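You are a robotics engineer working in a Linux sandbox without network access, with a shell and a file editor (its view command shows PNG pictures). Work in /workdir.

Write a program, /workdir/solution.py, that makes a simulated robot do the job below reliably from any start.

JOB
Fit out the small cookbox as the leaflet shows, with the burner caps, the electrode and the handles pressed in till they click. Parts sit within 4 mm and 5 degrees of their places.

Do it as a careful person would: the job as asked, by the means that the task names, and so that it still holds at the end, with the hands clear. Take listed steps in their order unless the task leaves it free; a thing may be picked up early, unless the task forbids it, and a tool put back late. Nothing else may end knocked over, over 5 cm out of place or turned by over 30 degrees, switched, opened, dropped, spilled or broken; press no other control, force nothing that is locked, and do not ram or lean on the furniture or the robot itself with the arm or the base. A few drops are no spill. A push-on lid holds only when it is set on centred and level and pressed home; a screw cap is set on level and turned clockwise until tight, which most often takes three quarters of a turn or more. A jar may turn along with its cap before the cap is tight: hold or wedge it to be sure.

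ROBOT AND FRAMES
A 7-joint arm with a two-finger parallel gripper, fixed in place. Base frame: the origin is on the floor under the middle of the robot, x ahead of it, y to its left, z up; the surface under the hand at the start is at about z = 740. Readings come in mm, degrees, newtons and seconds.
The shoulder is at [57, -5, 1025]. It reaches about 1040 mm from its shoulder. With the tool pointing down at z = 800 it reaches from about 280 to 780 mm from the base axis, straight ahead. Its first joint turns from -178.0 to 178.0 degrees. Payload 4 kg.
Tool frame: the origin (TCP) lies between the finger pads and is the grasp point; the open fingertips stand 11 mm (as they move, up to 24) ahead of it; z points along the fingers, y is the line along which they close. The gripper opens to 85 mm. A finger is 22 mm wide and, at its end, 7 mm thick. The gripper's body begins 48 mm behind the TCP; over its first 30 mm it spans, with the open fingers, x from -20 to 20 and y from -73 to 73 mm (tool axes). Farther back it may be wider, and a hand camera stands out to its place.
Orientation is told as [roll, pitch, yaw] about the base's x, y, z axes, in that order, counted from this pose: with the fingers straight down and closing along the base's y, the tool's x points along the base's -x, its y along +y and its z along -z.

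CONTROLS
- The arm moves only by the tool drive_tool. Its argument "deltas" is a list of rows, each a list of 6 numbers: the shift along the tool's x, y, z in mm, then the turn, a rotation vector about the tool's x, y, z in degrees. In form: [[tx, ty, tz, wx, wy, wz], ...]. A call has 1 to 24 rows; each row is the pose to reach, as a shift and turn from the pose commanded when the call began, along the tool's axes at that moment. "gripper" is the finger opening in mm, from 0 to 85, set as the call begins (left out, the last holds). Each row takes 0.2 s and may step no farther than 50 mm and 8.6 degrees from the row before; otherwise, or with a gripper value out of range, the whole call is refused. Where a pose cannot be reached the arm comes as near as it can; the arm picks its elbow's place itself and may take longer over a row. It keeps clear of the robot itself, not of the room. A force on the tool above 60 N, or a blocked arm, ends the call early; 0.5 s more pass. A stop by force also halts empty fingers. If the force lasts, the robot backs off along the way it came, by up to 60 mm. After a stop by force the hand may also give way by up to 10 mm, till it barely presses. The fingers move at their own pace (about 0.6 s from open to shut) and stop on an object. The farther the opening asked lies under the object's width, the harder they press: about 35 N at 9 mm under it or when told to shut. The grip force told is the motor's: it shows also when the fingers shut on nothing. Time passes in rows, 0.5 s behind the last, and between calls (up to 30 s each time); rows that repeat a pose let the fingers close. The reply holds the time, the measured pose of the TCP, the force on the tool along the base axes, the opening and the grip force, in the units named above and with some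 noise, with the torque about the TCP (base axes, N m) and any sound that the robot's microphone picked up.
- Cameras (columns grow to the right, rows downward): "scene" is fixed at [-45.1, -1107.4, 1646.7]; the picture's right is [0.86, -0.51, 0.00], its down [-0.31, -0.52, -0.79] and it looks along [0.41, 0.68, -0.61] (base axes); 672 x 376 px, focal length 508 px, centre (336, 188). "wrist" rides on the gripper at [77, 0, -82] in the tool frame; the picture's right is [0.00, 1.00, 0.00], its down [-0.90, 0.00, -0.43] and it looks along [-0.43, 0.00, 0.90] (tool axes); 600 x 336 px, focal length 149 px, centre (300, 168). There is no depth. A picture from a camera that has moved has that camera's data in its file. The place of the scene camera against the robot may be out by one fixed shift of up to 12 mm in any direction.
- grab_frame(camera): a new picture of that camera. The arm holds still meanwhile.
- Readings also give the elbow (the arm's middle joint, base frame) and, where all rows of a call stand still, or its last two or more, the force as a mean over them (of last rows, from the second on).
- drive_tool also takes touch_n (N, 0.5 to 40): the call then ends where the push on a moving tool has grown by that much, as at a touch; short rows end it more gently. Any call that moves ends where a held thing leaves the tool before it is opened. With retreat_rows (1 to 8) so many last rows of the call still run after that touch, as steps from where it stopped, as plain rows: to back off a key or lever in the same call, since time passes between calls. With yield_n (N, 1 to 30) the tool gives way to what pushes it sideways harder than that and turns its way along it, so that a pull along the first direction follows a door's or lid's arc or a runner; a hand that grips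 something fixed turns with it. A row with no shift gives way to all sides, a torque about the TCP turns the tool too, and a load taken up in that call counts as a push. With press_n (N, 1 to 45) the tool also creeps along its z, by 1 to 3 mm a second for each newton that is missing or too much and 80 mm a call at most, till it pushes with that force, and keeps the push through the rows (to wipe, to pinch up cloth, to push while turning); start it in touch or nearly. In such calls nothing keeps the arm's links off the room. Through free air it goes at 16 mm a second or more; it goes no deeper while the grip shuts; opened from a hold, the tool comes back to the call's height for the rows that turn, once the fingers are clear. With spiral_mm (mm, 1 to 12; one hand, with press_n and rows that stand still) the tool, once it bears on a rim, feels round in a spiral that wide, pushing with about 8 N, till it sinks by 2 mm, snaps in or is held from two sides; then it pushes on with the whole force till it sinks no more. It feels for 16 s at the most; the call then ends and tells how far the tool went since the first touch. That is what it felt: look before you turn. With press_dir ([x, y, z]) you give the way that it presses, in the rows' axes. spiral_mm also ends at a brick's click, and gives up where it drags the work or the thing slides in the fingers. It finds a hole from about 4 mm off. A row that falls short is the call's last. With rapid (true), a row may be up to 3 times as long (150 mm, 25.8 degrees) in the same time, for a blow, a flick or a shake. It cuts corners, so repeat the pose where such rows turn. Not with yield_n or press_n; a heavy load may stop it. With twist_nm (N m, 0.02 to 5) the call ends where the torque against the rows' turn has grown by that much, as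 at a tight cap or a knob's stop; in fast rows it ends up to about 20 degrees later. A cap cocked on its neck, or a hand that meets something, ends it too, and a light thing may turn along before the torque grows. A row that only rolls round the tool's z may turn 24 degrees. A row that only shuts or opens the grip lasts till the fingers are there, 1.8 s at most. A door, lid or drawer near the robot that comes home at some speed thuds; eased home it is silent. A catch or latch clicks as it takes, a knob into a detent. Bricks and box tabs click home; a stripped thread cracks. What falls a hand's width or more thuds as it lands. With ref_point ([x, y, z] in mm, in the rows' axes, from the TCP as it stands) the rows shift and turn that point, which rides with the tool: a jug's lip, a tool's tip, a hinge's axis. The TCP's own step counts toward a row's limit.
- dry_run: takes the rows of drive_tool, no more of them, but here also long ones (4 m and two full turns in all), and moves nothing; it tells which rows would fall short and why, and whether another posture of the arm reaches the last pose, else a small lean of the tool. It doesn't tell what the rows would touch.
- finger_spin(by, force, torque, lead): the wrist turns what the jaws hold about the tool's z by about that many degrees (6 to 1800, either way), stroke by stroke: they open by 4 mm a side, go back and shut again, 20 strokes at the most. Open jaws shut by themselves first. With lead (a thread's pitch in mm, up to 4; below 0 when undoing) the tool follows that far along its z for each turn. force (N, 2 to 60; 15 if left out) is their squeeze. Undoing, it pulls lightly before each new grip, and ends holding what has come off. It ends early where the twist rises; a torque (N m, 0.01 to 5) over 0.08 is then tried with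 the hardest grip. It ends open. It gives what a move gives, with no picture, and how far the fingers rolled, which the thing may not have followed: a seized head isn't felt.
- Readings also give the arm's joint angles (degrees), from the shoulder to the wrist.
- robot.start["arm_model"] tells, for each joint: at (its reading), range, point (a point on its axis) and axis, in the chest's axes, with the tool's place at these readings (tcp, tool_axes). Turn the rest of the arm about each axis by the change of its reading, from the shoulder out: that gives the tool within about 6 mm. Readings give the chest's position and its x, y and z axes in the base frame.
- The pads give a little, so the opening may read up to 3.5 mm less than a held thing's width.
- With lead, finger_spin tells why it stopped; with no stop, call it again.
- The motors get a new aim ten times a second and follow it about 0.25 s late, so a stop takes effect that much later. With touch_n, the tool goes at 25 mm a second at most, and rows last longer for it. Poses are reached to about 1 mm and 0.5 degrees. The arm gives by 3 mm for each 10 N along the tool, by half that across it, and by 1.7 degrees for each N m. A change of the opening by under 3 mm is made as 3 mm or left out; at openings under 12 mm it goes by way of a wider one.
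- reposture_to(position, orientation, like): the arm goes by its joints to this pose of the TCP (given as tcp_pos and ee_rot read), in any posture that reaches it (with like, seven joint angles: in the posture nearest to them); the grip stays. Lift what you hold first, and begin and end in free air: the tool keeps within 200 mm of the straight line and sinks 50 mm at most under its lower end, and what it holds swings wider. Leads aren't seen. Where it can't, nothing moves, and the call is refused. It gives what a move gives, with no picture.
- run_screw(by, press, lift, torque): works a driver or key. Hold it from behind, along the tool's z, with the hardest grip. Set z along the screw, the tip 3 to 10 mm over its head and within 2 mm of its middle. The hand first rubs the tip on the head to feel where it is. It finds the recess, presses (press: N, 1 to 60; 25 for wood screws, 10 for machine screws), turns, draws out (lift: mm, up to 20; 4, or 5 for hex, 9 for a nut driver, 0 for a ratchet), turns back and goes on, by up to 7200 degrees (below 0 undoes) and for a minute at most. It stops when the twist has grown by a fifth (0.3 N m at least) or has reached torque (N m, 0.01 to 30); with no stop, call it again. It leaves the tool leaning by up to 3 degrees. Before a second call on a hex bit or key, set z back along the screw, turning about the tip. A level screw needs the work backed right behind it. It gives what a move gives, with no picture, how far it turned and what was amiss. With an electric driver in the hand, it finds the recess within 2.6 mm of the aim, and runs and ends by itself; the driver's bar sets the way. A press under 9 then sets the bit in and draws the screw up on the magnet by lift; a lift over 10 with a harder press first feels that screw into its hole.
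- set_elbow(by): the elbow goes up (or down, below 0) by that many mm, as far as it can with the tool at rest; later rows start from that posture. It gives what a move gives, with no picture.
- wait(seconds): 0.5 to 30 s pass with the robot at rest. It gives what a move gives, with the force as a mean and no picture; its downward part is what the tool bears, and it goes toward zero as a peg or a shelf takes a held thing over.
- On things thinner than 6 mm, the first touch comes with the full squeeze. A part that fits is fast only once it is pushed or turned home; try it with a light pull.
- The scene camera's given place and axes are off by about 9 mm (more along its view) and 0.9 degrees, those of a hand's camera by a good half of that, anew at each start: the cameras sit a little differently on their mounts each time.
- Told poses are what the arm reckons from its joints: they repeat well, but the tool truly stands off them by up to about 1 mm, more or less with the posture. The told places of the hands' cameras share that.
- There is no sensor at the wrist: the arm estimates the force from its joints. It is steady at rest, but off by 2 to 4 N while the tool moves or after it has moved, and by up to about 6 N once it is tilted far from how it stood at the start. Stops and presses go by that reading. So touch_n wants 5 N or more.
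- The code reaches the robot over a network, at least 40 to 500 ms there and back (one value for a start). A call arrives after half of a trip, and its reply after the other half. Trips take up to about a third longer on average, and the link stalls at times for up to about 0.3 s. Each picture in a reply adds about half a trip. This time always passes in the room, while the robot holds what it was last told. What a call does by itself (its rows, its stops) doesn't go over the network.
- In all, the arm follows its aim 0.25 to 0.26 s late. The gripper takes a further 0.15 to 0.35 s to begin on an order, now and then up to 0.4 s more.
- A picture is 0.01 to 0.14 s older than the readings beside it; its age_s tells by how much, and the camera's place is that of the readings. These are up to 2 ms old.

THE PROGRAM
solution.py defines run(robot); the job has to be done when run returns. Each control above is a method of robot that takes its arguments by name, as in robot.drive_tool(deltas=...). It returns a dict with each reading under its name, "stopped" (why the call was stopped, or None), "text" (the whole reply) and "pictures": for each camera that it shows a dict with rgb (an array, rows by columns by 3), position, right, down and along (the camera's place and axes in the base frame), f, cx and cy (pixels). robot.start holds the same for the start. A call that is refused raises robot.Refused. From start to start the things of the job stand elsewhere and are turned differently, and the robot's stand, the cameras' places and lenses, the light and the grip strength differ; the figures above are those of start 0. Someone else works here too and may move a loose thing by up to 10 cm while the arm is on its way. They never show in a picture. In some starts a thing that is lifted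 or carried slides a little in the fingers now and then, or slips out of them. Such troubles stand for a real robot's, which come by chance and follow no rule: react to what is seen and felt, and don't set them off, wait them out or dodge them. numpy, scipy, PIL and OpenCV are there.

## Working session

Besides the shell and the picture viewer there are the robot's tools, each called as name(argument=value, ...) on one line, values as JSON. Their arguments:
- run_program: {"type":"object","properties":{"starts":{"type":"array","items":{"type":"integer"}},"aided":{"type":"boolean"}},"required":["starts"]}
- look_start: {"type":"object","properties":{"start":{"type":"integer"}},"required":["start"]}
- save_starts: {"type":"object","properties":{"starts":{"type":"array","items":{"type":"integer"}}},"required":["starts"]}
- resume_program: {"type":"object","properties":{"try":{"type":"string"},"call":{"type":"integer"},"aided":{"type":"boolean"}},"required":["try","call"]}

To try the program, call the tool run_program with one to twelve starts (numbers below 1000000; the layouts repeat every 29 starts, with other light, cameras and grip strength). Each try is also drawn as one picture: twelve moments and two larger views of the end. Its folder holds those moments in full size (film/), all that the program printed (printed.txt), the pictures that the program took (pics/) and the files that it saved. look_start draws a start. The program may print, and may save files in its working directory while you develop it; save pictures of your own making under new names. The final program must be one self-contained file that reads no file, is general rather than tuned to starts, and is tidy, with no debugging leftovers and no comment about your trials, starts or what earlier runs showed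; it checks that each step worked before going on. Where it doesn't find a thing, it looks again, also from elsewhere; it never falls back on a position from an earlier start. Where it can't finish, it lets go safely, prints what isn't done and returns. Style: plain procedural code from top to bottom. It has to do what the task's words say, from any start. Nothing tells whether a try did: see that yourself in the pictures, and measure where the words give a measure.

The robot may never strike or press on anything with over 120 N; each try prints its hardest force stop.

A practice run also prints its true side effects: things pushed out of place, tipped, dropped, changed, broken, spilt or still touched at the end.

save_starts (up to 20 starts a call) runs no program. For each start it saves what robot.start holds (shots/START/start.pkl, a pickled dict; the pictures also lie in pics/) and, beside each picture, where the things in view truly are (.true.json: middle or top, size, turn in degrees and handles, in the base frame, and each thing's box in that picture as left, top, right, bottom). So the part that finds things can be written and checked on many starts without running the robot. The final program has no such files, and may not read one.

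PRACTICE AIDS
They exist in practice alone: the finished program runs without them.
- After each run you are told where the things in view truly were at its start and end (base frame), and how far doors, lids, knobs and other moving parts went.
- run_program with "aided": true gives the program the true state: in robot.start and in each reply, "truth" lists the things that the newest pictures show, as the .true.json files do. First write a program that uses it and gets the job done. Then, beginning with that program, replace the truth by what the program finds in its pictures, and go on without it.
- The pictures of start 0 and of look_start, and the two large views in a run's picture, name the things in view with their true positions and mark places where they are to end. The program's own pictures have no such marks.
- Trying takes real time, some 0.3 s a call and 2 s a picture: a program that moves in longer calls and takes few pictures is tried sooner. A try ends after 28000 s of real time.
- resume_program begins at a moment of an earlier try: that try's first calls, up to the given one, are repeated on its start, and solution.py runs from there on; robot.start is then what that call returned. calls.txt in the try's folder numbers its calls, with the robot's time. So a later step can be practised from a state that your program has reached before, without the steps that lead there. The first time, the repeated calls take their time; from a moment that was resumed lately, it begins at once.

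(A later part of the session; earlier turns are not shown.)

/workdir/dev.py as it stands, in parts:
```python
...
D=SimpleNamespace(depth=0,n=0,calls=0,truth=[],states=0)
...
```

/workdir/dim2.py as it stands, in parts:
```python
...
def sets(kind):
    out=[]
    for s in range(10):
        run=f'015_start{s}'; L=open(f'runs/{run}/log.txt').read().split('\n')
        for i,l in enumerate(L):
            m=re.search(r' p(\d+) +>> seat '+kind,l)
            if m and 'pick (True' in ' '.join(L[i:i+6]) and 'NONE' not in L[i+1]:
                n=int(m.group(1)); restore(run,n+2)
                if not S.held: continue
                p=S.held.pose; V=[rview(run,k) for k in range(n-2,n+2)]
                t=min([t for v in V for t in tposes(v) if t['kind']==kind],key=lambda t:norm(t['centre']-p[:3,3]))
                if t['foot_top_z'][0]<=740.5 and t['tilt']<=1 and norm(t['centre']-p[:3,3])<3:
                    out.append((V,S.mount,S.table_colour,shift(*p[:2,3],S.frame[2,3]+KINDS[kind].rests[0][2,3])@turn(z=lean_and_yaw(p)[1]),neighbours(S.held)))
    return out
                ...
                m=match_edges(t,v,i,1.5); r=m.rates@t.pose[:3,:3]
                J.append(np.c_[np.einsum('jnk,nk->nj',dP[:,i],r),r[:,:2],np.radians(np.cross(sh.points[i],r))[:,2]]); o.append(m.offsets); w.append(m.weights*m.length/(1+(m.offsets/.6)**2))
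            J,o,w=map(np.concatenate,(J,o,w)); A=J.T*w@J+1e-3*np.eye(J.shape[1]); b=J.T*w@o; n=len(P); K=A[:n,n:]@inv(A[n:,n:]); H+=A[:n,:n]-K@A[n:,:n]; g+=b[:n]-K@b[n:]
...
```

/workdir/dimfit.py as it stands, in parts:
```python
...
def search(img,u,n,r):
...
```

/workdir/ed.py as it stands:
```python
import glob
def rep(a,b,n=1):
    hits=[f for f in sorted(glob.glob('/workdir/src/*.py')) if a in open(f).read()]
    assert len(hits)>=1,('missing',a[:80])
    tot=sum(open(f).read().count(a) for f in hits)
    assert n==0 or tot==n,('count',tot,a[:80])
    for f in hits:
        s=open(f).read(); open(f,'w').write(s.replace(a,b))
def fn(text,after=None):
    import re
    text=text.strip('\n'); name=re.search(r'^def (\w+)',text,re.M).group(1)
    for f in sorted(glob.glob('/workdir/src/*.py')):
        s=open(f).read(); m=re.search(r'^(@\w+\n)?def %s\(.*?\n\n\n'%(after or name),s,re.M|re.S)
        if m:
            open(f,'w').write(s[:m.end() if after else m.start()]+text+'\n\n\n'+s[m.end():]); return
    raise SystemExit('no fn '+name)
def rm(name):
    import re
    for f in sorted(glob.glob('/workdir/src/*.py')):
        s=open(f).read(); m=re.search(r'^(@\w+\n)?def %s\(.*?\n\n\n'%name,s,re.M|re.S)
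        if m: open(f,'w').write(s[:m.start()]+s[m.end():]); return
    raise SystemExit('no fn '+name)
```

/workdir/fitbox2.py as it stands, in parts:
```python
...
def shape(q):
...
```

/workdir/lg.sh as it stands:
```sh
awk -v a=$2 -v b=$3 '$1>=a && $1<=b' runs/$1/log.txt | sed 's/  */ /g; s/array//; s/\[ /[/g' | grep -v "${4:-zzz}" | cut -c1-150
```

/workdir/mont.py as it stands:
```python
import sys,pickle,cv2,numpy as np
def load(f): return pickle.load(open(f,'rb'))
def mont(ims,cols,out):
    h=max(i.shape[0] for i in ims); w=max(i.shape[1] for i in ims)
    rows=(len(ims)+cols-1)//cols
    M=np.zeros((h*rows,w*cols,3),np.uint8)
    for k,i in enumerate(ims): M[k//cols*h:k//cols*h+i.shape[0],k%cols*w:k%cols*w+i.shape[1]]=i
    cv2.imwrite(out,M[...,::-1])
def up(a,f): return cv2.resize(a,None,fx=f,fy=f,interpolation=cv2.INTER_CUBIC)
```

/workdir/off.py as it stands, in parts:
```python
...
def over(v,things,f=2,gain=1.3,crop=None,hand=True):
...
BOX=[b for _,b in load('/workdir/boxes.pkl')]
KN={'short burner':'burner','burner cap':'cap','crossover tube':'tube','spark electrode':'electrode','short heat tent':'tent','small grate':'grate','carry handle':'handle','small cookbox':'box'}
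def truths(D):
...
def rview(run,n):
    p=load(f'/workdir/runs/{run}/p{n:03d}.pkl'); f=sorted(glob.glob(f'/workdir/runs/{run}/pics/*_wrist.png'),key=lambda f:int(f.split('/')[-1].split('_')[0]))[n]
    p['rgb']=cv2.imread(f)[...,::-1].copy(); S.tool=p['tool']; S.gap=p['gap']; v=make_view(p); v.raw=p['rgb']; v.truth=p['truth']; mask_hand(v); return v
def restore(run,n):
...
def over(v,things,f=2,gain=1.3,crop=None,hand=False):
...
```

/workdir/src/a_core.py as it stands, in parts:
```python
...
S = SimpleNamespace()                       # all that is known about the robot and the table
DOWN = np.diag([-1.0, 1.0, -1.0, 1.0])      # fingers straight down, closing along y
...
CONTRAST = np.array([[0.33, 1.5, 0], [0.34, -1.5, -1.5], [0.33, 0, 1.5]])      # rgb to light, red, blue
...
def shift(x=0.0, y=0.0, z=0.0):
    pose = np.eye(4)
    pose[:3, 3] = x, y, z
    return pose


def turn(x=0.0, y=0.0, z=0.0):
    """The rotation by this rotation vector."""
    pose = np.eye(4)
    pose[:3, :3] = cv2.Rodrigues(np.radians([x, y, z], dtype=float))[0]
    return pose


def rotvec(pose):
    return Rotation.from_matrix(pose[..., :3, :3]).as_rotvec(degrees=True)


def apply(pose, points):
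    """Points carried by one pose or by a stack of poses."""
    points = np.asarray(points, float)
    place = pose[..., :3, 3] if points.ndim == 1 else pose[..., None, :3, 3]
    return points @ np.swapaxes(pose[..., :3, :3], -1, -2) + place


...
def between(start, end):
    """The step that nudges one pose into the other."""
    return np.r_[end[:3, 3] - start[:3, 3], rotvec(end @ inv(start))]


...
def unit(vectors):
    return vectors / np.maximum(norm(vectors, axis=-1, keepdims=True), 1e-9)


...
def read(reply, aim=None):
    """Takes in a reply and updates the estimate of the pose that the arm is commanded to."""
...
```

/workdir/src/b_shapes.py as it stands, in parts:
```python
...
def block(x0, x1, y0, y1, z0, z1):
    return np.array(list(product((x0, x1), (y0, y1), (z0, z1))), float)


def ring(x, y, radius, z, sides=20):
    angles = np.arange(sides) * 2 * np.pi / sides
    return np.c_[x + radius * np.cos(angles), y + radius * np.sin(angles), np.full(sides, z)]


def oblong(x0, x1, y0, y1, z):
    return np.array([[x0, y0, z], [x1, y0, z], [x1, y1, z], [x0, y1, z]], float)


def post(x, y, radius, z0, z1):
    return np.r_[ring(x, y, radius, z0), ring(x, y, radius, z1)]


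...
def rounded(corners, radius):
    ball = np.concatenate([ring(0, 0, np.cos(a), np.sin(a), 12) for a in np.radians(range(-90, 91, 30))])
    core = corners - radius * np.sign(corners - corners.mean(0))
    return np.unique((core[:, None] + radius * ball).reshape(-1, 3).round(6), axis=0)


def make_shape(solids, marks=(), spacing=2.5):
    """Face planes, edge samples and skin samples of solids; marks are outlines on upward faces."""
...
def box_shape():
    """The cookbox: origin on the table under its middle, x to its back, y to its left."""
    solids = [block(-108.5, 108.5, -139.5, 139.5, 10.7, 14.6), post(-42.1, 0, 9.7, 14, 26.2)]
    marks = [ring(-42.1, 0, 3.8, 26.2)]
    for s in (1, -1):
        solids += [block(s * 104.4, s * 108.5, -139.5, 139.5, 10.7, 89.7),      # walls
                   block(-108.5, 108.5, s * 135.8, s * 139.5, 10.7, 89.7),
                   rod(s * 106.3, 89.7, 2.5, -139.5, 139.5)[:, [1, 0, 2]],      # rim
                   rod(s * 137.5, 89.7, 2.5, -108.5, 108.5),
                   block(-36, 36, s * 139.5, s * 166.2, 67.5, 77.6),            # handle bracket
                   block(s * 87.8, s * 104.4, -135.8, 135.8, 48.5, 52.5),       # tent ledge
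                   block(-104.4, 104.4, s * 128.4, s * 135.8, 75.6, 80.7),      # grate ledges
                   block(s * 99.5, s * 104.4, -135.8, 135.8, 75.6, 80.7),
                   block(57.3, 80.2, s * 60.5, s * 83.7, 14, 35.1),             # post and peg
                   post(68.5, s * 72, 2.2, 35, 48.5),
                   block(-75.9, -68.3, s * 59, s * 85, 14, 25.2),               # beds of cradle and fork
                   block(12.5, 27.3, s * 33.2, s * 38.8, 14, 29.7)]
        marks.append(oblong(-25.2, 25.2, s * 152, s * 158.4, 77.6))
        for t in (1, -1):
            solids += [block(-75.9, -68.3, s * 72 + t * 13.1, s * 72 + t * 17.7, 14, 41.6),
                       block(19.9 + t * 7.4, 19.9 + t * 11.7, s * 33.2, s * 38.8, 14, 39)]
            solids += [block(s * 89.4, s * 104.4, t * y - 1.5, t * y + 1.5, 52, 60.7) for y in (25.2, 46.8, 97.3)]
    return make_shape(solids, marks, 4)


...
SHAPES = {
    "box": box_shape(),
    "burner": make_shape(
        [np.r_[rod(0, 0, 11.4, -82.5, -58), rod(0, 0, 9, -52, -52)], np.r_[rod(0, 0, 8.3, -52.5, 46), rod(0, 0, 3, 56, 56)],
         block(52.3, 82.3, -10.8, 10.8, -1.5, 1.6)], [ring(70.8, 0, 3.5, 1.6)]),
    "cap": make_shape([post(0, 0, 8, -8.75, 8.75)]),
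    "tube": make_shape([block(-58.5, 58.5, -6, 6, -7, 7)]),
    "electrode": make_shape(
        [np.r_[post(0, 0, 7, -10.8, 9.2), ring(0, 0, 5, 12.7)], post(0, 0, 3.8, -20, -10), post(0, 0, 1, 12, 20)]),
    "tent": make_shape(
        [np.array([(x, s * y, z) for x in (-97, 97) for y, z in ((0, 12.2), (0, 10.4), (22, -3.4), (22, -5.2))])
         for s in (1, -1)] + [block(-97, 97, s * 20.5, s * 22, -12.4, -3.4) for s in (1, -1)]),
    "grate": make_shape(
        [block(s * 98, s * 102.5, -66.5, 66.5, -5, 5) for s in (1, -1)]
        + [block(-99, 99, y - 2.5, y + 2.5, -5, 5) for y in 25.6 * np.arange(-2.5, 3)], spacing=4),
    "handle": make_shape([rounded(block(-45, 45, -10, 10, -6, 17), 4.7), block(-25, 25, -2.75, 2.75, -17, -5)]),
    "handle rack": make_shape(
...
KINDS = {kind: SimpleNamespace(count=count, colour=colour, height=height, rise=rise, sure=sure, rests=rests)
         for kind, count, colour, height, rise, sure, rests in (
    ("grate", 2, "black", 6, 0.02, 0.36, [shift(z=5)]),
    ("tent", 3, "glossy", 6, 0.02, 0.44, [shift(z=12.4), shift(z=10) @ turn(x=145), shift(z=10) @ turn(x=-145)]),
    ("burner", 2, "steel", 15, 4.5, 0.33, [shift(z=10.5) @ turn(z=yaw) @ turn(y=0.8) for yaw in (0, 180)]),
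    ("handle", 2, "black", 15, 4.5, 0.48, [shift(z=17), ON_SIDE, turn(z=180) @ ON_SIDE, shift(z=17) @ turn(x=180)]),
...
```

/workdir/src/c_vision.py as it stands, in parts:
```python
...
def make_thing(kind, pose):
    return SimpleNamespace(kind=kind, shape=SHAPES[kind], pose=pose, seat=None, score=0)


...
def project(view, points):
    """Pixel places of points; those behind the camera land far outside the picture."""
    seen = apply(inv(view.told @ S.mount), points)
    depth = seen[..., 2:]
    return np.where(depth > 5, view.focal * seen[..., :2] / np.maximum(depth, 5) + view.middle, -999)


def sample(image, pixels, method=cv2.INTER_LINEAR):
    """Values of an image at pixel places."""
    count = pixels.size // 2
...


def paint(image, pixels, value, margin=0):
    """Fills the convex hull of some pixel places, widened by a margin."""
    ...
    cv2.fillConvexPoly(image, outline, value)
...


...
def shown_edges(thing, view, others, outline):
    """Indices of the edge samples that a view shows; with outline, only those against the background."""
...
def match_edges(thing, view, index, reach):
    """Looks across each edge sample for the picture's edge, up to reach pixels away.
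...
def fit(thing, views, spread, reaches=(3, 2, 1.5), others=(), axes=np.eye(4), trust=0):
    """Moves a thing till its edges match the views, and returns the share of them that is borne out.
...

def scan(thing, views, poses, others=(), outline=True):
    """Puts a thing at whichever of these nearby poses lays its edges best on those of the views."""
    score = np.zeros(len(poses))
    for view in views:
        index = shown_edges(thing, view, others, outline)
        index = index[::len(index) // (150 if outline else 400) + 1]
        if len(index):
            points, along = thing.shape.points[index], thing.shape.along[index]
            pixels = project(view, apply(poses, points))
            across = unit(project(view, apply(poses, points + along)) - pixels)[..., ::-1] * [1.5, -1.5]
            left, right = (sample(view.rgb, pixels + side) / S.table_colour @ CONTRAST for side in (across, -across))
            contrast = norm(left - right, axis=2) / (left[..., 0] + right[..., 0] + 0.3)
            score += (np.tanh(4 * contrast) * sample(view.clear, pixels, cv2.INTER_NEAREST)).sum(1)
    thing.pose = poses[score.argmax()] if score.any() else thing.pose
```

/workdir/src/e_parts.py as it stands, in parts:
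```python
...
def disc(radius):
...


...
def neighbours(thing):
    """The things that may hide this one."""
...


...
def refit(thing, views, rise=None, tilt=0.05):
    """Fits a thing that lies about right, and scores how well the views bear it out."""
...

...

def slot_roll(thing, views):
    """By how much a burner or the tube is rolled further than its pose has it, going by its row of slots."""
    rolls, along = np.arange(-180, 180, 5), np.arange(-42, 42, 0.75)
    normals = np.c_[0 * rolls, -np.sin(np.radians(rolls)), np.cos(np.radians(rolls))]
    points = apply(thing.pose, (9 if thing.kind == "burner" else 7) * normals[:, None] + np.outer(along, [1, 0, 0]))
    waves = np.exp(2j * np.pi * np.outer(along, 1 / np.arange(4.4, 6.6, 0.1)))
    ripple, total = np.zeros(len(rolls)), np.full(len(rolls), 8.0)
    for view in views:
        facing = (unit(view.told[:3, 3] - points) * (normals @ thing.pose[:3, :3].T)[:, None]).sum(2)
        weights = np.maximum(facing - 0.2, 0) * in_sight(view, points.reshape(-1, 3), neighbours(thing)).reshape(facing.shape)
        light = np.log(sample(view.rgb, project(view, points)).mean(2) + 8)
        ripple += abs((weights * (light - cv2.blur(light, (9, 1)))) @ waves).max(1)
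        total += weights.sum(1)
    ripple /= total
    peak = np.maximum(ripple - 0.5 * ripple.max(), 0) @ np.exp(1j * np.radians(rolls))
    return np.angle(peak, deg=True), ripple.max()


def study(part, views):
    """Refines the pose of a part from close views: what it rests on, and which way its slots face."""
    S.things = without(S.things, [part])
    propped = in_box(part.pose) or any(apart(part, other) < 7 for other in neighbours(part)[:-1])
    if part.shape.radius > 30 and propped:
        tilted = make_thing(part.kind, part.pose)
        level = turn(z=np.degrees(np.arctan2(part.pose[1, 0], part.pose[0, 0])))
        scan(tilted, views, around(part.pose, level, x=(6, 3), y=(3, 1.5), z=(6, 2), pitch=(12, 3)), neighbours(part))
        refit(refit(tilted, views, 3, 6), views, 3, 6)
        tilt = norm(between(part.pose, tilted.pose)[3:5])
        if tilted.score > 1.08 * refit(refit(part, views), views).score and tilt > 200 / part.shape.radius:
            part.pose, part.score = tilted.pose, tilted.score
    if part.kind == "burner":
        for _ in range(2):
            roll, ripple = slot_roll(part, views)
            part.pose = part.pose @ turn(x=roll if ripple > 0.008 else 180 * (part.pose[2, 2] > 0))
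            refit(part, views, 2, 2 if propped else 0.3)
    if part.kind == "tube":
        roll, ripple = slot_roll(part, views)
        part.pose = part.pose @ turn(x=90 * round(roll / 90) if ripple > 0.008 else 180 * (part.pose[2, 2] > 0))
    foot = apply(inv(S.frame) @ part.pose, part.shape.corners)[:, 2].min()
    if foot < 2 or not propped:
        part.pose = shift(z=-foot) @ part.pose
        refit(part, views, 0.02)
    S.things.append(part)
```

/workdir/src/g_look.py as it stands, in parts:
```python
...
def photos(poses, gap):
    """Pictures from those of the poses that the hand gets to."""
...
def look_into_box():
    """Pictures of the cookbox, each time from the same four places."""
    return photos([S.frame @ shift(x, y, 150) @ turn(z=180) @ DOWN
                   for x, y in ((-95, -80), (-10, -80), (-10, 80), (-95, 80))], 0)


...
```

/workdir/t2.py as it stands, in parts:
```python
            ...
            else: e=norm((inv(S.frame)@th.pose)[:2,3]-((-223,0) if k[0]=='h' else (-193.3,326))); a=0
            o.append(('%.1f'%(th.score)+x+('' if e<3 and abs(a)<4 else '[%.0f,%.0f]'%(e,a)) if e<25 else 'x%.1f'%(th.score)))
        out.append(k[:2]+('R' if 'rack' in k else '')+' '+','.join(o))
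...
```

```bash
cd /workdir && python - <<'E'
from ed import *
rep('''"cap": make_shape([post(0, 0, 8, -8.75, 8.75)]),''','''"cap": make_shape([np.r_[post(0, 0, 7.75, -8.6, 7.5), ring(0, 0, 6.9, 9)]]),''')
rep('block(-58.5, 58.5, -6, 6, -7, 7)','block(-58, 58, -5.6, 5.6, -6.7, 6.8)')
rep('''[np.r_[post(0, 0, 7, -10.8, 9.2), ring(0, 0, 5, 12.7)], post(0, 0, 3.8, -20, -10), post(0, 0, 1, 12, 20)]''',
    '''[np.r_[post(0, 0, 6.9, -10.5, 9.6), ring(0, 0, 5.1, 12.9)], post(0, 0, 3.6, -19.7, -10), post(0, 0, 1, 12, 20)]''')
rep('''for x in (-97, 97) for y, z in ((0, 12.2), (0, 10.4), (22, -3.4), (22, -5.2))])
         for s in (1, -1)] + [block(-97, 97, s * 20.5, s * 22, -12.4, -3.4) for s in (1, -1)]),''',
 '''for x in (-96.8, 96.8) for y, z in ((0, 12.3), (0, 10.5), (21.8, -2.8), (21.8, -4.6))])
         for s in (1, -1)] + [block(-96.8, 96.8, s * 20.3, s * 21.8, -12.1, -2.8) for s in (1, -1)]),''')
rep('''[block(s * 98, s * 102.5, -66.5, 66.5, -5, 5) for s in (1, -1)]
        + [block(-99, 99, y - 2.5, y + 2.5, -5, 5) for y''','''[block(s * 97.7, s * 102.2, -66.3, 66.3, -4.6, 4.1) for s in (1, -1)]
        + [block(-97.7, 97.7, y - 2.3, y + 2.3, -4.6, 4.1) for y''')
rep('[rounded(block(-45, 45, -10, 10, -6, 17), 4.7), block(-25, 25, -2.75, 2.75, -17, -5)]','[rounded(block(-44.7, 44.7, -9.8, 9.8, -5.6, 16.6), 4.8), block(-25, 25, -1.6, 1.6, -16.7, -5)]')
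rep('foot = apply(inv(S.frame) @ part.pose, part.shape.corners)[:, 2].min()','foot = apply(inv(S.frame) @ part.pose, part.shape.corners)[:, 2].min() - 0.3')
E
cat > dim3.py <<'E'
from off import *
import re,inspect as I_
from scipy.spatial import cKDTree
src=re.search(r'def box_shape.*?\n\n\n',open('src/b_shapes.py').read(),re.S).group(0)
N=['108.5','139.5','10.7','104.4','135.8','106.3','137.5','89.7','2.5','36','166.2','67.5','77.6','87.8','52.5','128.4','80.7','99.5','25.2','152','158.4','42.1','19.9','57.3','80.2','75.9','68.3']
for j,n in enumerate(N): src=re.sub(r'(?<![\d.\[])'+re.escape(n)+r'(?![\d.])','Q[%d]'%j,src)
src=src.replace('14, Q[18])','14, 25.2)'); exec(src)
def f(P):
    global Q; Q=P; return box_shape()
P=np.array(N,float); D=[]
for s in (0,1,2,3,4,6,7,8):
    run=f'015_start{s}'; L=open(f'runs/{run}/log.txt').read().split('\n'); restore(run,25); B=S.box.pose
    V=[(rview(run,n),[]) for n in range(5,15)]
    for l in L:
        m=re.search(r' p(\d+) +check_box',l)
        if m:
            n=int(m.group(1)); restore(run,n)
            if S.held: V.append((rview(run,n),[S.held]+[t for t in S.things if t.seat is not None]))
    D.append((V,S.mount,S.table_colour,B))
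for it in range(3):
    sh=f(P); dP=[]
    for j in range(len(P)):
        q=f(P+1e-3*np.eye(len(P))[j]).points; d=(q[cKDTree(q).query(sh.points)[1]]-sh.points)*1e3; d[norm(d,axis=1)>5]=0; dP.append(d)
    dP=np.array(dP); H=np.eye(len(P))*5; g=np.zeros(len(P)); sc=[]
    for k,(V,S.mount,S.table_colour,pose) in enumerate(D):
        t=make_thing('box',pose); t.shape=sh; sc.append(fit(t,[v for v,_ in V[:10]],(3,3,1,.001,.001,3),(2,1.5))); J=[];o=[];w=[]; D[k]=D[k][:3]+(t.pose,)
        for v,oth in V:
            i=shown_edges(t,v,oth,False); m=match_edges(t,v,i,2); r=m.rates@t.pose[:3,:3]
            J.append(np.c_[np.einsum('jnk,nk->nj',dP[:,i],r),r,np.radians(np.cross(sh.points[i],r))[:,2]]); o.append(m.offsets); w.append(m.weights*m.length/(1+(m.offsets/.7)**2))
        J,o,w=map(np.concatenate,(J,o,w)); A=J.T*w@J+1e-3*np.eye(J.shape[1]); b=J.T*w@o; n=len(P); K=A[:n,n:]@inv(A[n:,n:]); H+=A[:n,:n]-K@A[n:,:n]; g+=b[:n]-K@b[n:]
    P=P+np.linalg.solve(H,g)*1.5; print('%.3f'%np.mean(sc),' '.join('%s>%.2f'%x for x in zip(N,P)),flush=True)
E
python dim3.py; cat > t.py <<'E'
from off import *
I=[]
for run,n in (('015_start6',161),('015_start8',190),('015_start0',144)):
    restore(run,n); v=rview(run,n); print(S.held and S.held.kind)
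    I+=[over(v,T,3,2)[0:760,600:1200] for T in([],[S.box,S.held])]
mont(I[1::2],3,'v/a.png')
E
python t.py
```

```text
0.404 108.5>108.69 139.5>139.59 10.7>12.76 104.4>104.16 135.8>135.31 106.3>106.41 137.5>137.52 89.7>89.92 2.5>2.10 36>35.93 166.2>166.04 67.5>68.03 77.6>77.41 87.8>87.64 52.5>52.73 128.4>128.23 80.7>80.91 99.5>99.48 25.2>25.13 152>152.06 158.4>158.20 42.1>42.23 19.9>19.81 57.3>57.11 80.2>80.25 75.9>75.87 68.3>68.48
0.467 108.5>108.73 139.5>139.65 10.7>12.17 104.4>104.27 135.8>135.31 106.3>106.42 137.5>137.30 89.7>90.15 2.5>2.07 36>35.95 166.2>166.09 67.5>67.88 77.6>77.35 87.8>87.66 52.5>52.89 128.4>128.19 80.7>80.94 99.5>99.59 25.2>25.12 152>152.12 158.4>158.25 42.1>42.08 19.9>19.86 57.3>57.18 80.2>80.34 75.9>75.75 68.3>68.45
0.477 108.5>108.75 139.5>139.75 10.7>12.20 104.4>104.33 135.8>135.28 106.3>106.50 137.5>137.30 89.7>90.25 2.5>1.99 36>35.97 166.2>166.10 67.5>67.80 77.6>77.35 87.8>87.69 52.5>53.01 128.4>128.19 80.7>80.95 99.5>99.68 25.2>25.12 152>152.15 158.4>158.26 42.1>42.05 19.9>19.91 57.3>57.23 80.2>80.39 75.9>75.71 68.3>68.42
handle
handle
handle
```

View /workdir/v/a.png

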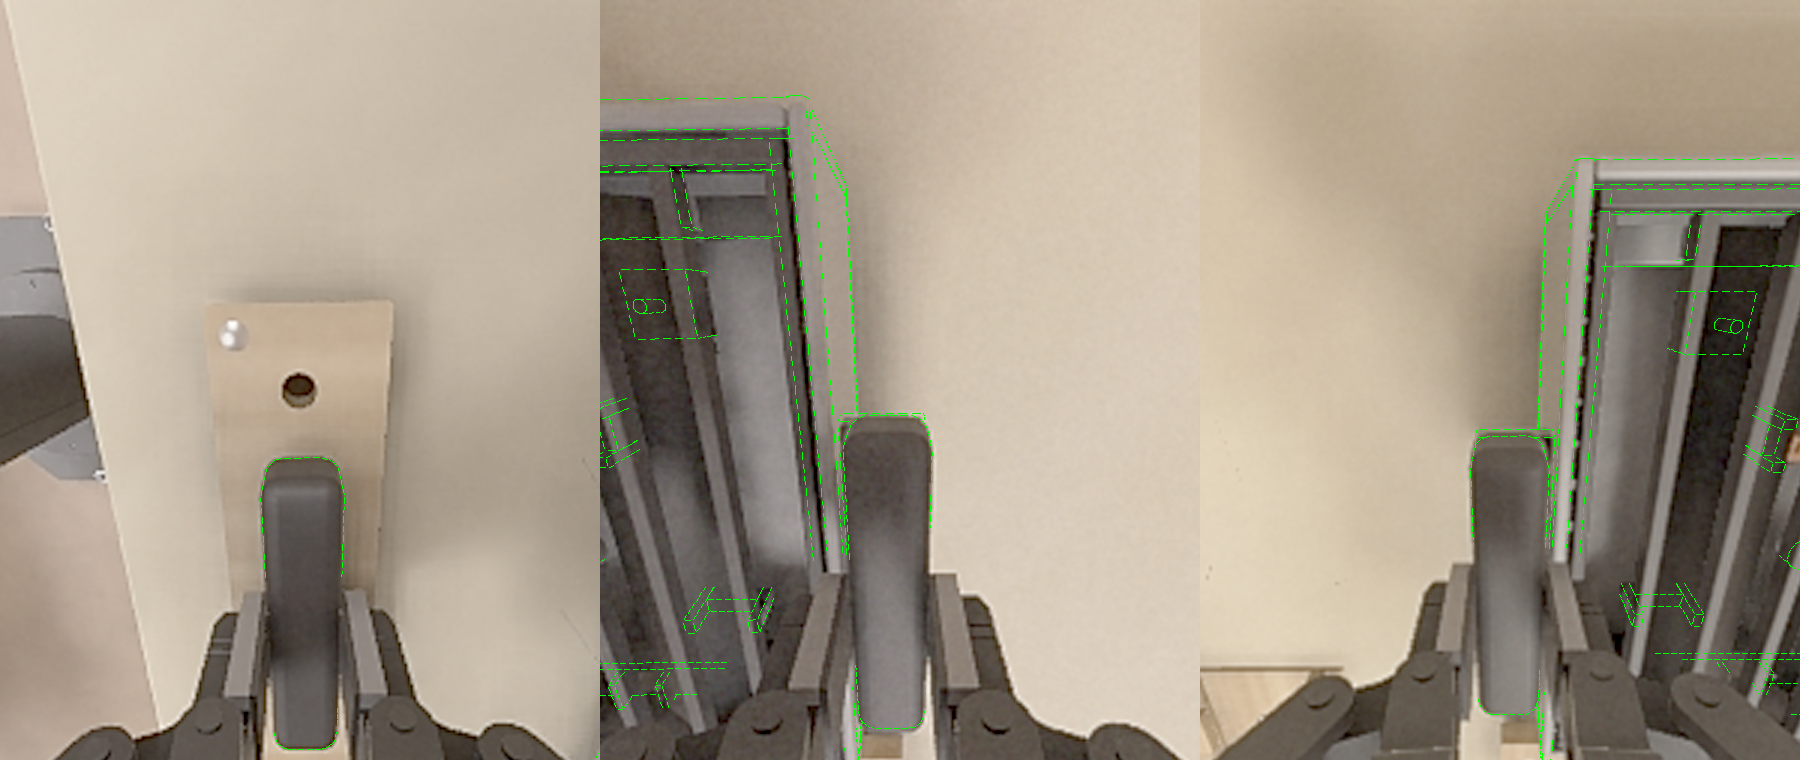

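```bash
cd /workdir && python - <<'E'
import re
s=open('src/b_shapes.py').read(); m=re.search(r'def box_shape.*?\n\n\n',s,re.S); src=m.group(0)
for a,b in (('108.5','108.7'),('139.5','139.7'),('10.7','12.2'),('104.4','104.3'),('135.8','135.3'),('106.3','106.5'),('137.5','137.4'),('89.7','90.2'),('2.5','2.05'),('166.2','166.1'),('67.5','67.8'),('77.6','77.4'),('87.8','87.7'),('52.5','53'),('128.4','128.2'),('80.7','81'),('99.5','99.7')):
    src=re.sub(r'(?<![\d.\[])'+re.escape(a)+r'(?![\d.])',b,src)
open('src/b_shapes.py','w').write(s[:m.start()]+src+s[m.end():])
E
bash lg.sh 015_start5 715 1000 | head -30; cat > show.py <<'E'
from off import *
I=[]
for a in sys.argv[1:]:
    run,ns=a.split(':')
    for n in map(int,ns.split(',')):
        try: restore(run,n+1); ih=S.in_hand
        except OSError: ih=None
        restore(run,n); v=rview(run,n)
        if S.held and ih is not None: S.held.pose=S.tool@ih
        I+=[over(v,[S.held] if S.held else S.things,1.5,1.5)[:440,190:710]]
mont(I,3,'v/a.png')
E
python show.py 015_start5:128,129,130,131,132,133
```

```text
 726 c377 p128 study tent [125. 320. 12.5] yaw99 tilt0 s1.32 TRUE[-0.2 -0. 0.3] y0.2 t0 views 3 
 726 c377 p128 >> slide tent cost 7.6 lean 24,24 grip [0. 10.3 23.2] to [-15. 320. 12.5] yaw99 tilt0
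 736 c381 p129 reach_for (([0.2, -0. , -0. ]), 's0.78', 'TRUE[-0.2 -0. 0.3] y0.2 t0') 
 741 c383 p129 feel (True, 'left 3.3', '') 
 752 c388 p129 slide True 
 761 c394 p132 update_things +tent [-158.9 604.1 10. ] yaw0 tilt145 s0.43 TRUE[285.8 -283.1 2.8] y9.1 t0; -tent 
 761 c394 p132 next_move NONE tent 
 773 c400 p135 update_things -tent 
 807 c420 p145 survey 10 
 807 c420 p145 update_things +tent [126.3 320.9 12.4] yaw100 tilt0 s1.41 TRUE[0.5 0.1 0.4] y-0.5 t0 
 822 c426 p148 study tent [126.4 320.9 12.4] yaw100 tilt0 s1.35 TRUE[0.5 0.1 0.4] y-0.4 t0 views 3 
 822 c426 p148 >> slide tent cost 7.6 lean 24,24 grip [0. 10.3 23.2] to [-13.6 320.9 12.4] yaw100 tilt0
 827 c429 p149 reach_for (([0.4, 0.4, 0. ]), 's0.76', 'TRUE[0.5 0.1 0.4] y-0.4 t0') 
 832 c431 p149 feel (True, 'left 3.7', '') 
 843 c436 p149 slide True 
 852 c442 p152 update_things +tent [136.4 292. 12.4] yaw99 tilt0 s1.02 TRUE[-5.6 31. 0.4] y-0.1 t0; -tent 
 864 c448 p155 update_things +tent [131.4 323.2 12.4] yaw99 tilt0 s1.39 TRUE[-0.5 -0.2 0.4] y-0.1 t0; -tent 
 864 c448 p155 study tent [131.3 323.2 12.5] yaw99 tilt0 s1.40 TRUE[-0.5 -0.2 0.3] y-0.1 t0 views 3 
 864 c448 p155 >> slide tent cost 7.8 lean 24,24 grip [0. 10.3 23.2] to [-28.7 323.2 12.5] yaw99 tilt0
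 877 c452 p156 reach_for (([0.1, -0.1, 0. ]), 's0.76', 'TRUE[-0.5 -0.2 0.3] y-0.1 t0') 
 882 c454 p156 feel (True, 'left 4.9', '') 
 894 c459 p156 slide True 
 906 c465 p159 update_things +tent [134.9 322.7 12.4] yaw99 tilt0 s1.40 TRUE[-0. 1.3 0.4] y0.1 t0; -tent 
 917 c471 p162 study tent [134.5 323.3 12.5] yaw99 tilt0 s1.42 TRUE[0.3 0.7 0.3] y0.1 t0 views 3 
 917 c471 p162 >> slide tent cost 7.9 lean 24,24 grip [0. 10.3 23.2] to [-25.5 323.3 12.5] yaw99 tilt0
 922 c474 p163 reach_for (([0.3, 0.4, 0. ]), 's0.78', 'TRUE[0.3 0.7 0.3] y0.1 t0') 
 927 c476 p163 feel (True, 'left 4.8', '') 
 939 c481 p163 slide True 
 950 c487 p166 update_things +tent [137.2 323.5 12.4] yaw99 tilt0 s1.41 TRUE[-0.3 0.5 0.4] y0.3 t0; -tent 
 968 c494 p169 study tent [137.5 324.1 12.5] yaw99 tilt0 s1.64 TRUE[-0.7 -0. 0.3] y0.0 t0 views 3 
```

View /workdir/v/a.png

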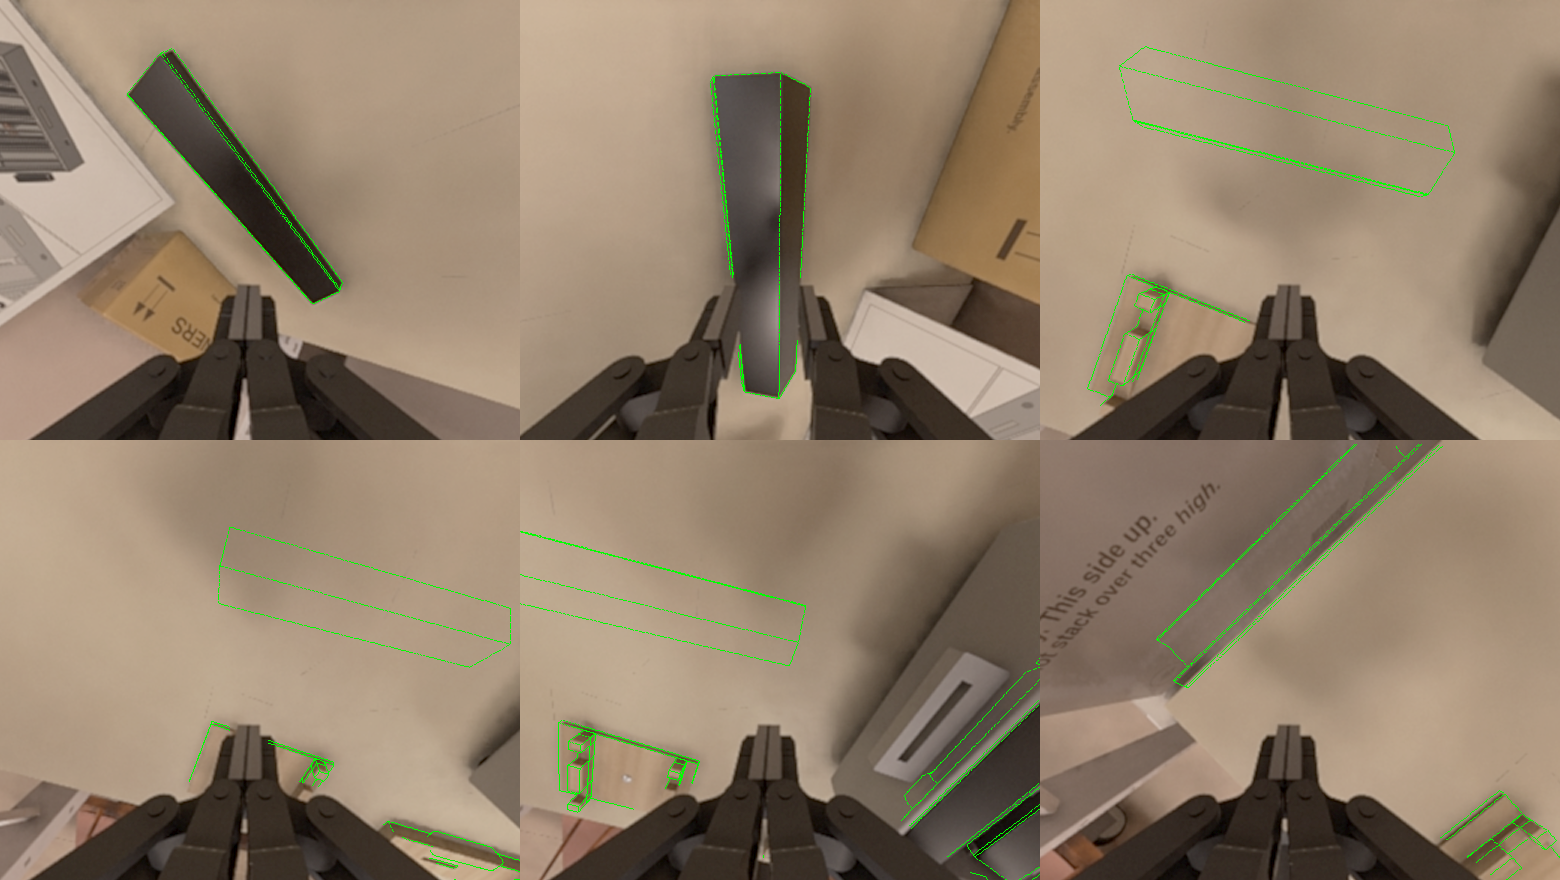

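```bash
cd /workdir && cat >> off.py <<'E'
def box_sets(run):
    import re
    return [14]+[int(m) for m in re.findall(r' p(\d+) +sits_right',open(f'/workdir/runs/{run}/log.txt').read())]
E
cat > t.py <<'E'
from off import *
I=[]
def change(v,b):
    new,old=(np.log(cv2.GaussianBlur(x.rgb,(0,0),.7)+10)@CONTRAST for x in(v,b)); k=disc(1)
    return norm(np.maximum(np.maximum(new-cv2.dilate(old,k),cv2.erode(old,k)-new),0),axis=2)
for run,ks in (('015_start3',(2,4,6,9,11)),('015_start8',(2,4,6,9,11)),('015_start6',(2,4,6,9,11))):
    B=box_sets(run); restore(run,30)
    for k in ks:
        v,b=rview(run,B[k]-2),rview(run,B[k-1]-2); print(between(v.tool,b.tool).round(1),np.median(v.rgb/(b.rgb+.01)).round(3),end='')
        I.append(np.uint8(np.clip(change(v,b)/.3,0,1)*255)[:,70:530,None].repeat(3,2)[:260])
mont([I[j*5+i] for i in range(5) for j in range(3)],3,'v/a.png')
E
python t.py
```

```text
[ 0.6 -0.3  0.4  0.1 -0.2  0.2] 0.875[ 1.1  0.8  0.2 -0.1 -0.3 -0.3] 1.111[-0.8 -0.5 -0.4  0.2 -0.2 -0. ] 1.002[ 0.1  0.   0.2 -0.2 -0.   0.1] 1.088[ 1.7  0.2 -0.4 -0.2 -0.   0.4] 1.032[ 0.6 -0.1  0.5  0.1 -0.2  0.1] 0.995[-0.1  0.6  0.1  0.1 -0.2  0.2] 0.913[-0.6  0.4  0.3 -0.1  0.   0. ] 0.971[-0.6 -1.  -1.4  0.2 -0.   0.6] 1.017[ 0.4  0.4 -1.  -0.3  0.5 -0.3] 1.173[ 0.2  0.3  1.3 -0.  -0.2  0.2] 1.025[-0.9 -0.7  0.5 -0.2 -0.6  0.3] 1.014[-0.1  0.3  0.2 -0.  -0.1  0. ] 0.977[ 0.   0.4 -1.9  0.2  0.2 -0.4] 0.961[-0.3  0.5 -0.1 -0.1  0.2 -0.2] 0.942
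```

View /workdir/v/a.png

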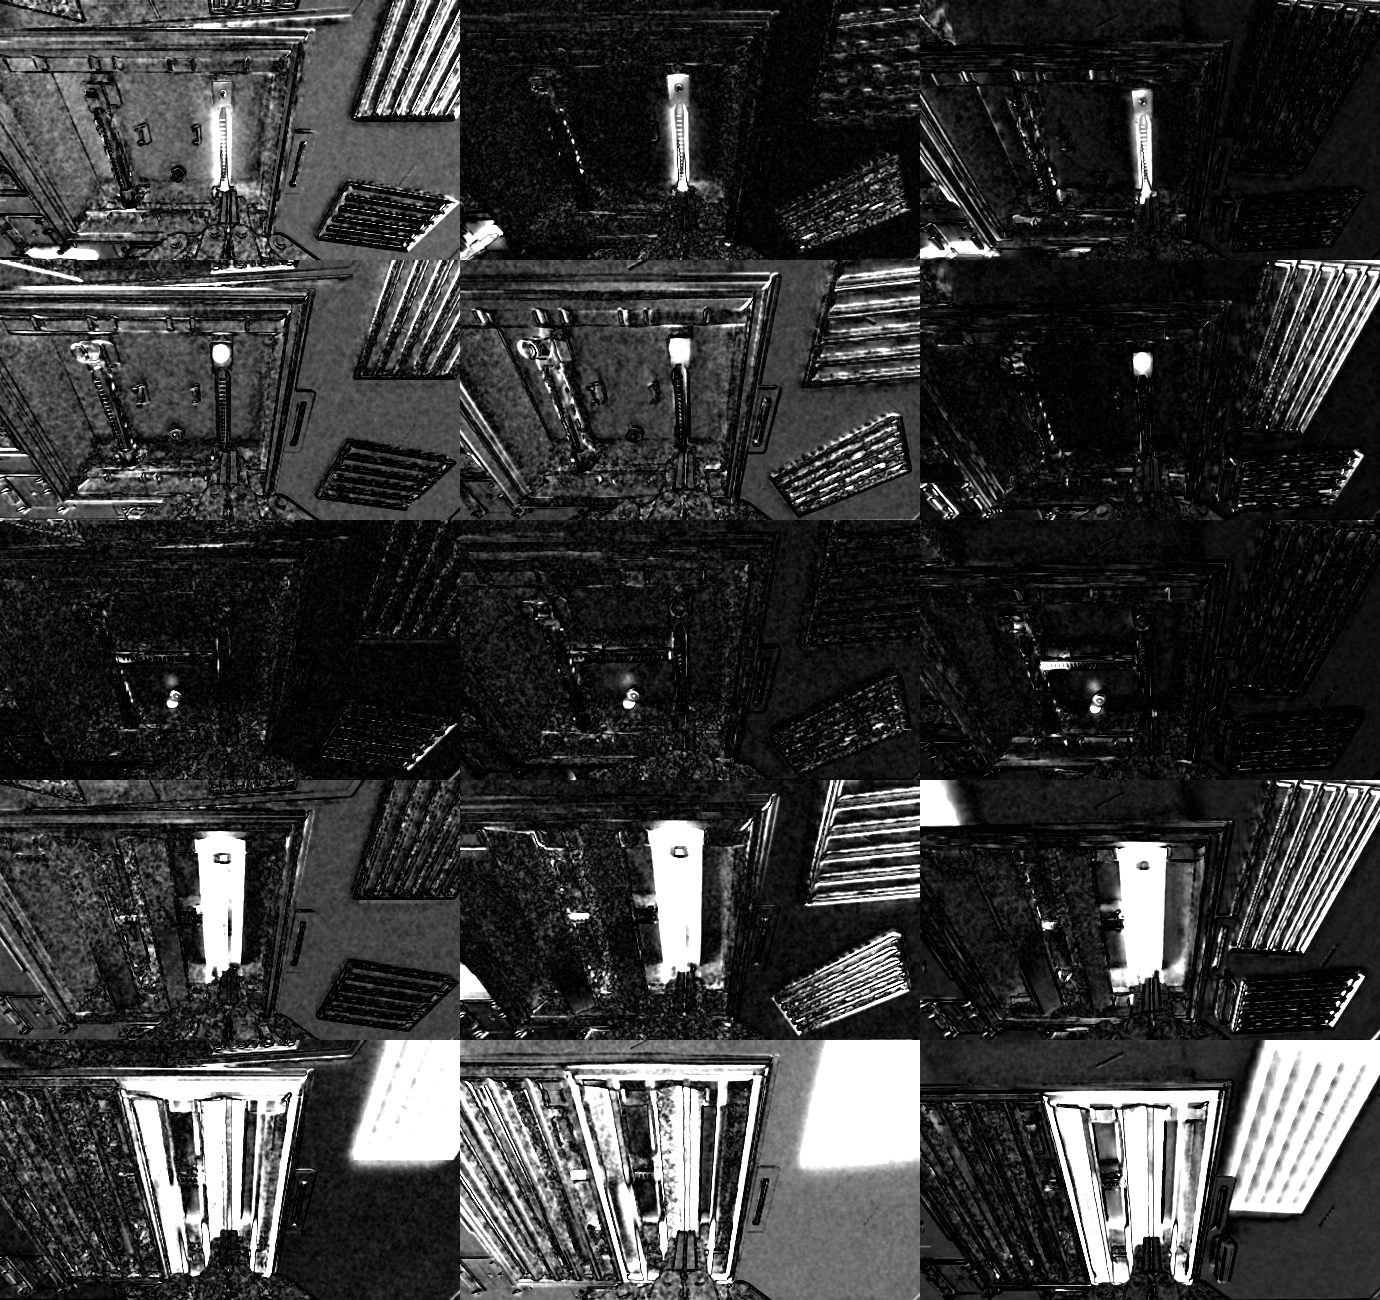

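```bash
cd /workdir && python - <<'E'
from ed import *
fn('''
def edge_merit(thing, views, poses, others=(), outline=True, reach=1.5):
    """For poses near a thing's own, how much contrast the views show across its edges, up to reach pixels away."""
    merit = np.zeros(len(poses))
    for view in views:
        index = shown_edges(thing, view, others, outline)
        stride = len(index) // (150 if outline else 400) + 1
        if len(index):
            points, along = thing.shape.points[index[::stride]], thing.shape.along[index[::stride]]
            pixels = project(view, apply(poses, points))
            across = unit(project(view, apply(poses, points + along)) - pixels)[..., ::-1] * [reach, -reach]
            left, right = (sample(view.rgb, pixels + side) / S.table_colour @ CONTRAST for side in (across, -across))
            contrast = norm(left - right, axis=2) / (left[..., 0] + right[..., 0] + 0.3)
            merit += (np.tanh(4 * contrast) * sample(view.clear, pixels, cv2.INTER_NEAREST)).sum(1)
    return merit
''','fit')
fn('''
def scan(thing, views, poses, others=(), outline=True):
    """Puts a thing at whichever of these nearby poses lays its edges best on those of the views."""
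    merit = edge_merit(thing, views, poses, others, outline)
    thing.pose = poses[merit.argmax()] if merit.any() else thing.pose
''')
fn('''
def breed(thing, poses, merit, spreads, count):
    """Moves a thing to a pose of high merit, by scattering the best poses so far by each spread in turn."""
    levers = norm(thing.shape.corners[:, [[1, 2], [0, 2], [0, 1]]], axis=2).max(0)
    for spread in spreads:
        steps = np.tile(np.eye(4), (count, 1, 1))
        steps[:, :3, :3] = Rotation.from_rotvec(S.random.normal(0, spread, (count, 3)) / (levers + 8)).as_matrix()
        steps[:, :3, 3] = S.random.normal(0, spread, (count, 3)) * S.random.choice([0.2, 0.6, 1.5], (count, 3))
        poses = np.r_[poses, np.resize(poses, steps.shape) @ steps]
        poses = poses[np.argsort(-merit(poses))[:count // 20]]
        thing.pose = poses[0]
''','scan')
fn('''
def polish(thing, views, spreads, count=600):
    """Fits a thing that may be tilted any way and be off by about the first of these spreads."""
    others = neighbours(thing)
    for reach, part in (2.5, spreads[:-2]), (1.5, spreads[-2:]):
        breed(thing, [thing.pose], lambda poses: edge_merit(thing, views, poses, others, reach=reach), part, count)
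    return refit(refit(thing, views, 3, 6), views, 3, 6)


def changes(view, before):
    """A map of where a view of the cookbox differs from an earlier one from the same place."""
    pixels = (np.float32(project(seen, apply(seen.box, oblong(-100, 100, -100, 100, 50)))) for seen in (before, view))
    old = cv2.warpPerspective(before.rgb, cv2.getPerspectiveTransform(*pixels), view.clear.shape[::-1])
    new, old = (np.log(cv2.GaussianBlur(rgb, (0, 0), 0.7) + 10) @ CONTRAST for rgb in (view.rgb, old))
    old += np.median(new - old, axis=(0, 1))
    return np.tanh(3 * norm(new - np.clip(new, cv2.erode(old, disc(1)), cv2.dilate(old, disc(1))), axis=2) - 0.25)


def hunt(kind, views, cues, region):
    """The best guess at a part that may lie any way, where maps of cues in the views point to within a region."""
    def presence(points):
        return sum(sample(cue, project(view, points)) for view, cue in zip(views, cues))

    cues = [np.float32(cue * view.clear) for view, cue in zip(views, cues)]
    best, rough, shape = make_thing(kind, shift(*region[0])), make_thing(kind, None), SHAPES[kind]
    core = S.random.choice(shape.skin, 150)
    for _ in range(3):
        chance = np.maximum(presence(region), 0.01) ** 6.0
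        poses = np.array([shift(*place) @ turn(z=S.random.uniform(0, 360)) @ turn(*rotvec(S.random.choice(KINDS[kind].rests)))
                          for place in S.random.choice(region, 2000, p=chance / chance.sum())])
        breed(rough, poses, lambda poses: presence(apply(poses, core)).sum(1), np.geomspace(2 + shape.radius / 8, 2, 8), 2000)
        ahead = rough.pose[:3, 0]
        level = rough.pose @ turn(x=np.degrees(np.arctan2(-rough.pose[2, 1], rough.pose[2, 2])))
        tries = [polish(make_thing(kind, pose), views, (3, 2, 1.5, 1), 200) for pose in VARIANTS[kind](rough.pose, level)]
        for thing in sorted(tries, key=lambda thing: -thing.score)[:2]:
            best = max(best, thing, polish(make_thing(kind, thing.pose), views, (5, 4, 3, 2, 1.5, 1)), key=lambda thing: thing.score)
        if best.score > 0.9:
            break
        for view, cue in zip(views, cues):
            paint(cue, project(view, apply(rough.pose, shape.corners)), 0, 2)
    return best


VARIANTS = {"burner": lambda p, l: [l @ turn(z=y) @ turn(x=r) for y in (0, 180) for r in (0, 60, -60)],
  "cap": lambda p, l: [p, p @ turn(x=90), p @ turn(y=90)],
  "electrode": lambda p, l: [p, p @ turn(x=180)],
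  "tube": lambda p, l: [l, l @ turn(x=90), p],
  "tent": lambda p, l: [l @ turn(x=r) for r in range(0, 360, 45)],
  "grate": lambda p, l: [l, p if p[2, 2] > 0 else p @ turn(x=180)],
  "handle": lambda p, l: [l @ turn(x=r) for r in range(0, 360, 45)]}
''','slot_roll')
rep('''    return photos([S.frame @ shift(x, y, 150) @ turn(z=180) @ DOWN
                   for x, y in ((-95, -80), (-10, -80), (-10, 80), (-95, 80))], 0)''','''    return photos([S.box.pose @ shift(x, y, 150) @ turn(z=180) @ DOWN
                   for x, y in ((-95, -80), (-10, -80), (-10, 80), (-95, 80))], 0)''')
E
cat > t7.py <<'E'
from off import *
import re
for s in sys.argv[1:]:
    run='015_start'+s; B=box_sets(run); o=[]; t0=time.time()
    for k in range(1,len(B)):
        restore(run,B[k]); part=S.things.pop(); 
        V,W=([rview(run,n) for n in range(b-3,b+1)] for b in (B[k],B[k-1]))
        for v in V+W: v.box=S.box.pose
        ref=refit(make_thing(part.kind,part.pose),V,1,1)
        g=hunt(part.kind,V,[changes(v,w) for v,w in zip(V,W)],apply(S.box.pose,np.mgrid[-110:111:5,-170:171:5,18:120:5].reshape(3,-1).T))
        e=between(part.pose,g.pose); ax=2 if part.kind in('cap','electrode') else 0
        a=np.degrees(np.arccos(np.clip(abs(part.pose[:3,ax]@g.pose[:3,ax]) if part.kind not in('burner','electrode') else part.pose[:3,ax]@g.pose[:3,ax],-1,1)))
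        if part.kind in('tent','handle','grate'): a=max(a,np.degrees(np.arccos(g.pose[2,2])))
        o.append('%s %.1f/%.1f'%(part.kind[:2],g.score,ref.score)+('' if norm(e[:3])<2.5 and a<5 else '[%.0f,%.0f]'%(norm(e[:3]),a)))
    print(s,' '.join(o),'%.0fs'%(time.time()-t0),flush=True)
E
export OMP_NUM_THREADS=1 OPENBLAS_NUM_THREADS=1; python t7.py 3 0 > /tmp/a.txt 2>&1 & python t7.py 8 6; wait; cat /tmp/a.txt
```

```text
8 bu 1.1/1.6[15,12] bu 1.6/1.6 ca 2.1/2.2 ca 2.2/2.1 tu 2.2/2.2 el 2.2/2.2 te 1.4/1.4 te 1.2/1.5[44,7] te 1.4/1.4 gr 0.9/1.9[103,49] gr 0.8/1.9[85,16] ha 1.4/1.9[7,25] ha 1.8/1.8 53s
6 bu 1.2/1.3[16,13] bu 0.9/1.3[18,178] ca 2.2/2.1 ca 2.0/2.0 tu 2.1/2.2 el 2.3/2.3 te 1.1/1.3[53,0] te 0.9/1.5[80,29] te 1.5/1.6[52,48] gr 0.9/2.0[137,63] gr 1.8/2.0[100,48] ha 1.8/1.8 ha 1.7/1.7 41s
3 bu 1.1/1.5[20,178] bu 1.4/1.4 ca 2.2/2.2 ca 2.2/2.2 tu 2.3/2.3 el 2.1/2.1 te 1.0/1.5[61,5] te 1.4/1.4[21,1] te 1.5/1.8[54,49] gr 0.7/2.0[95,38] gr 1.0/0.9[56,2] ha 1.9/1.9 ha 1.6/1.8[6,51] 52s
0 bu 1.5/1.5 bu 1.0/1.4[14,11] ca 2.1/2.1 ca 1.8/1.9[2,6] tu 1.9/1.9 el 2.0/2.0 te 0.9/1.5[23,147] te 1.0/1.5[29,3] te 1.4/1.3[46,11] gr 1.1/2.0[79,47] gr 1.3/2.0[27,0] ha 1.7/1.6 ha 1.8/1.8 43s
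```

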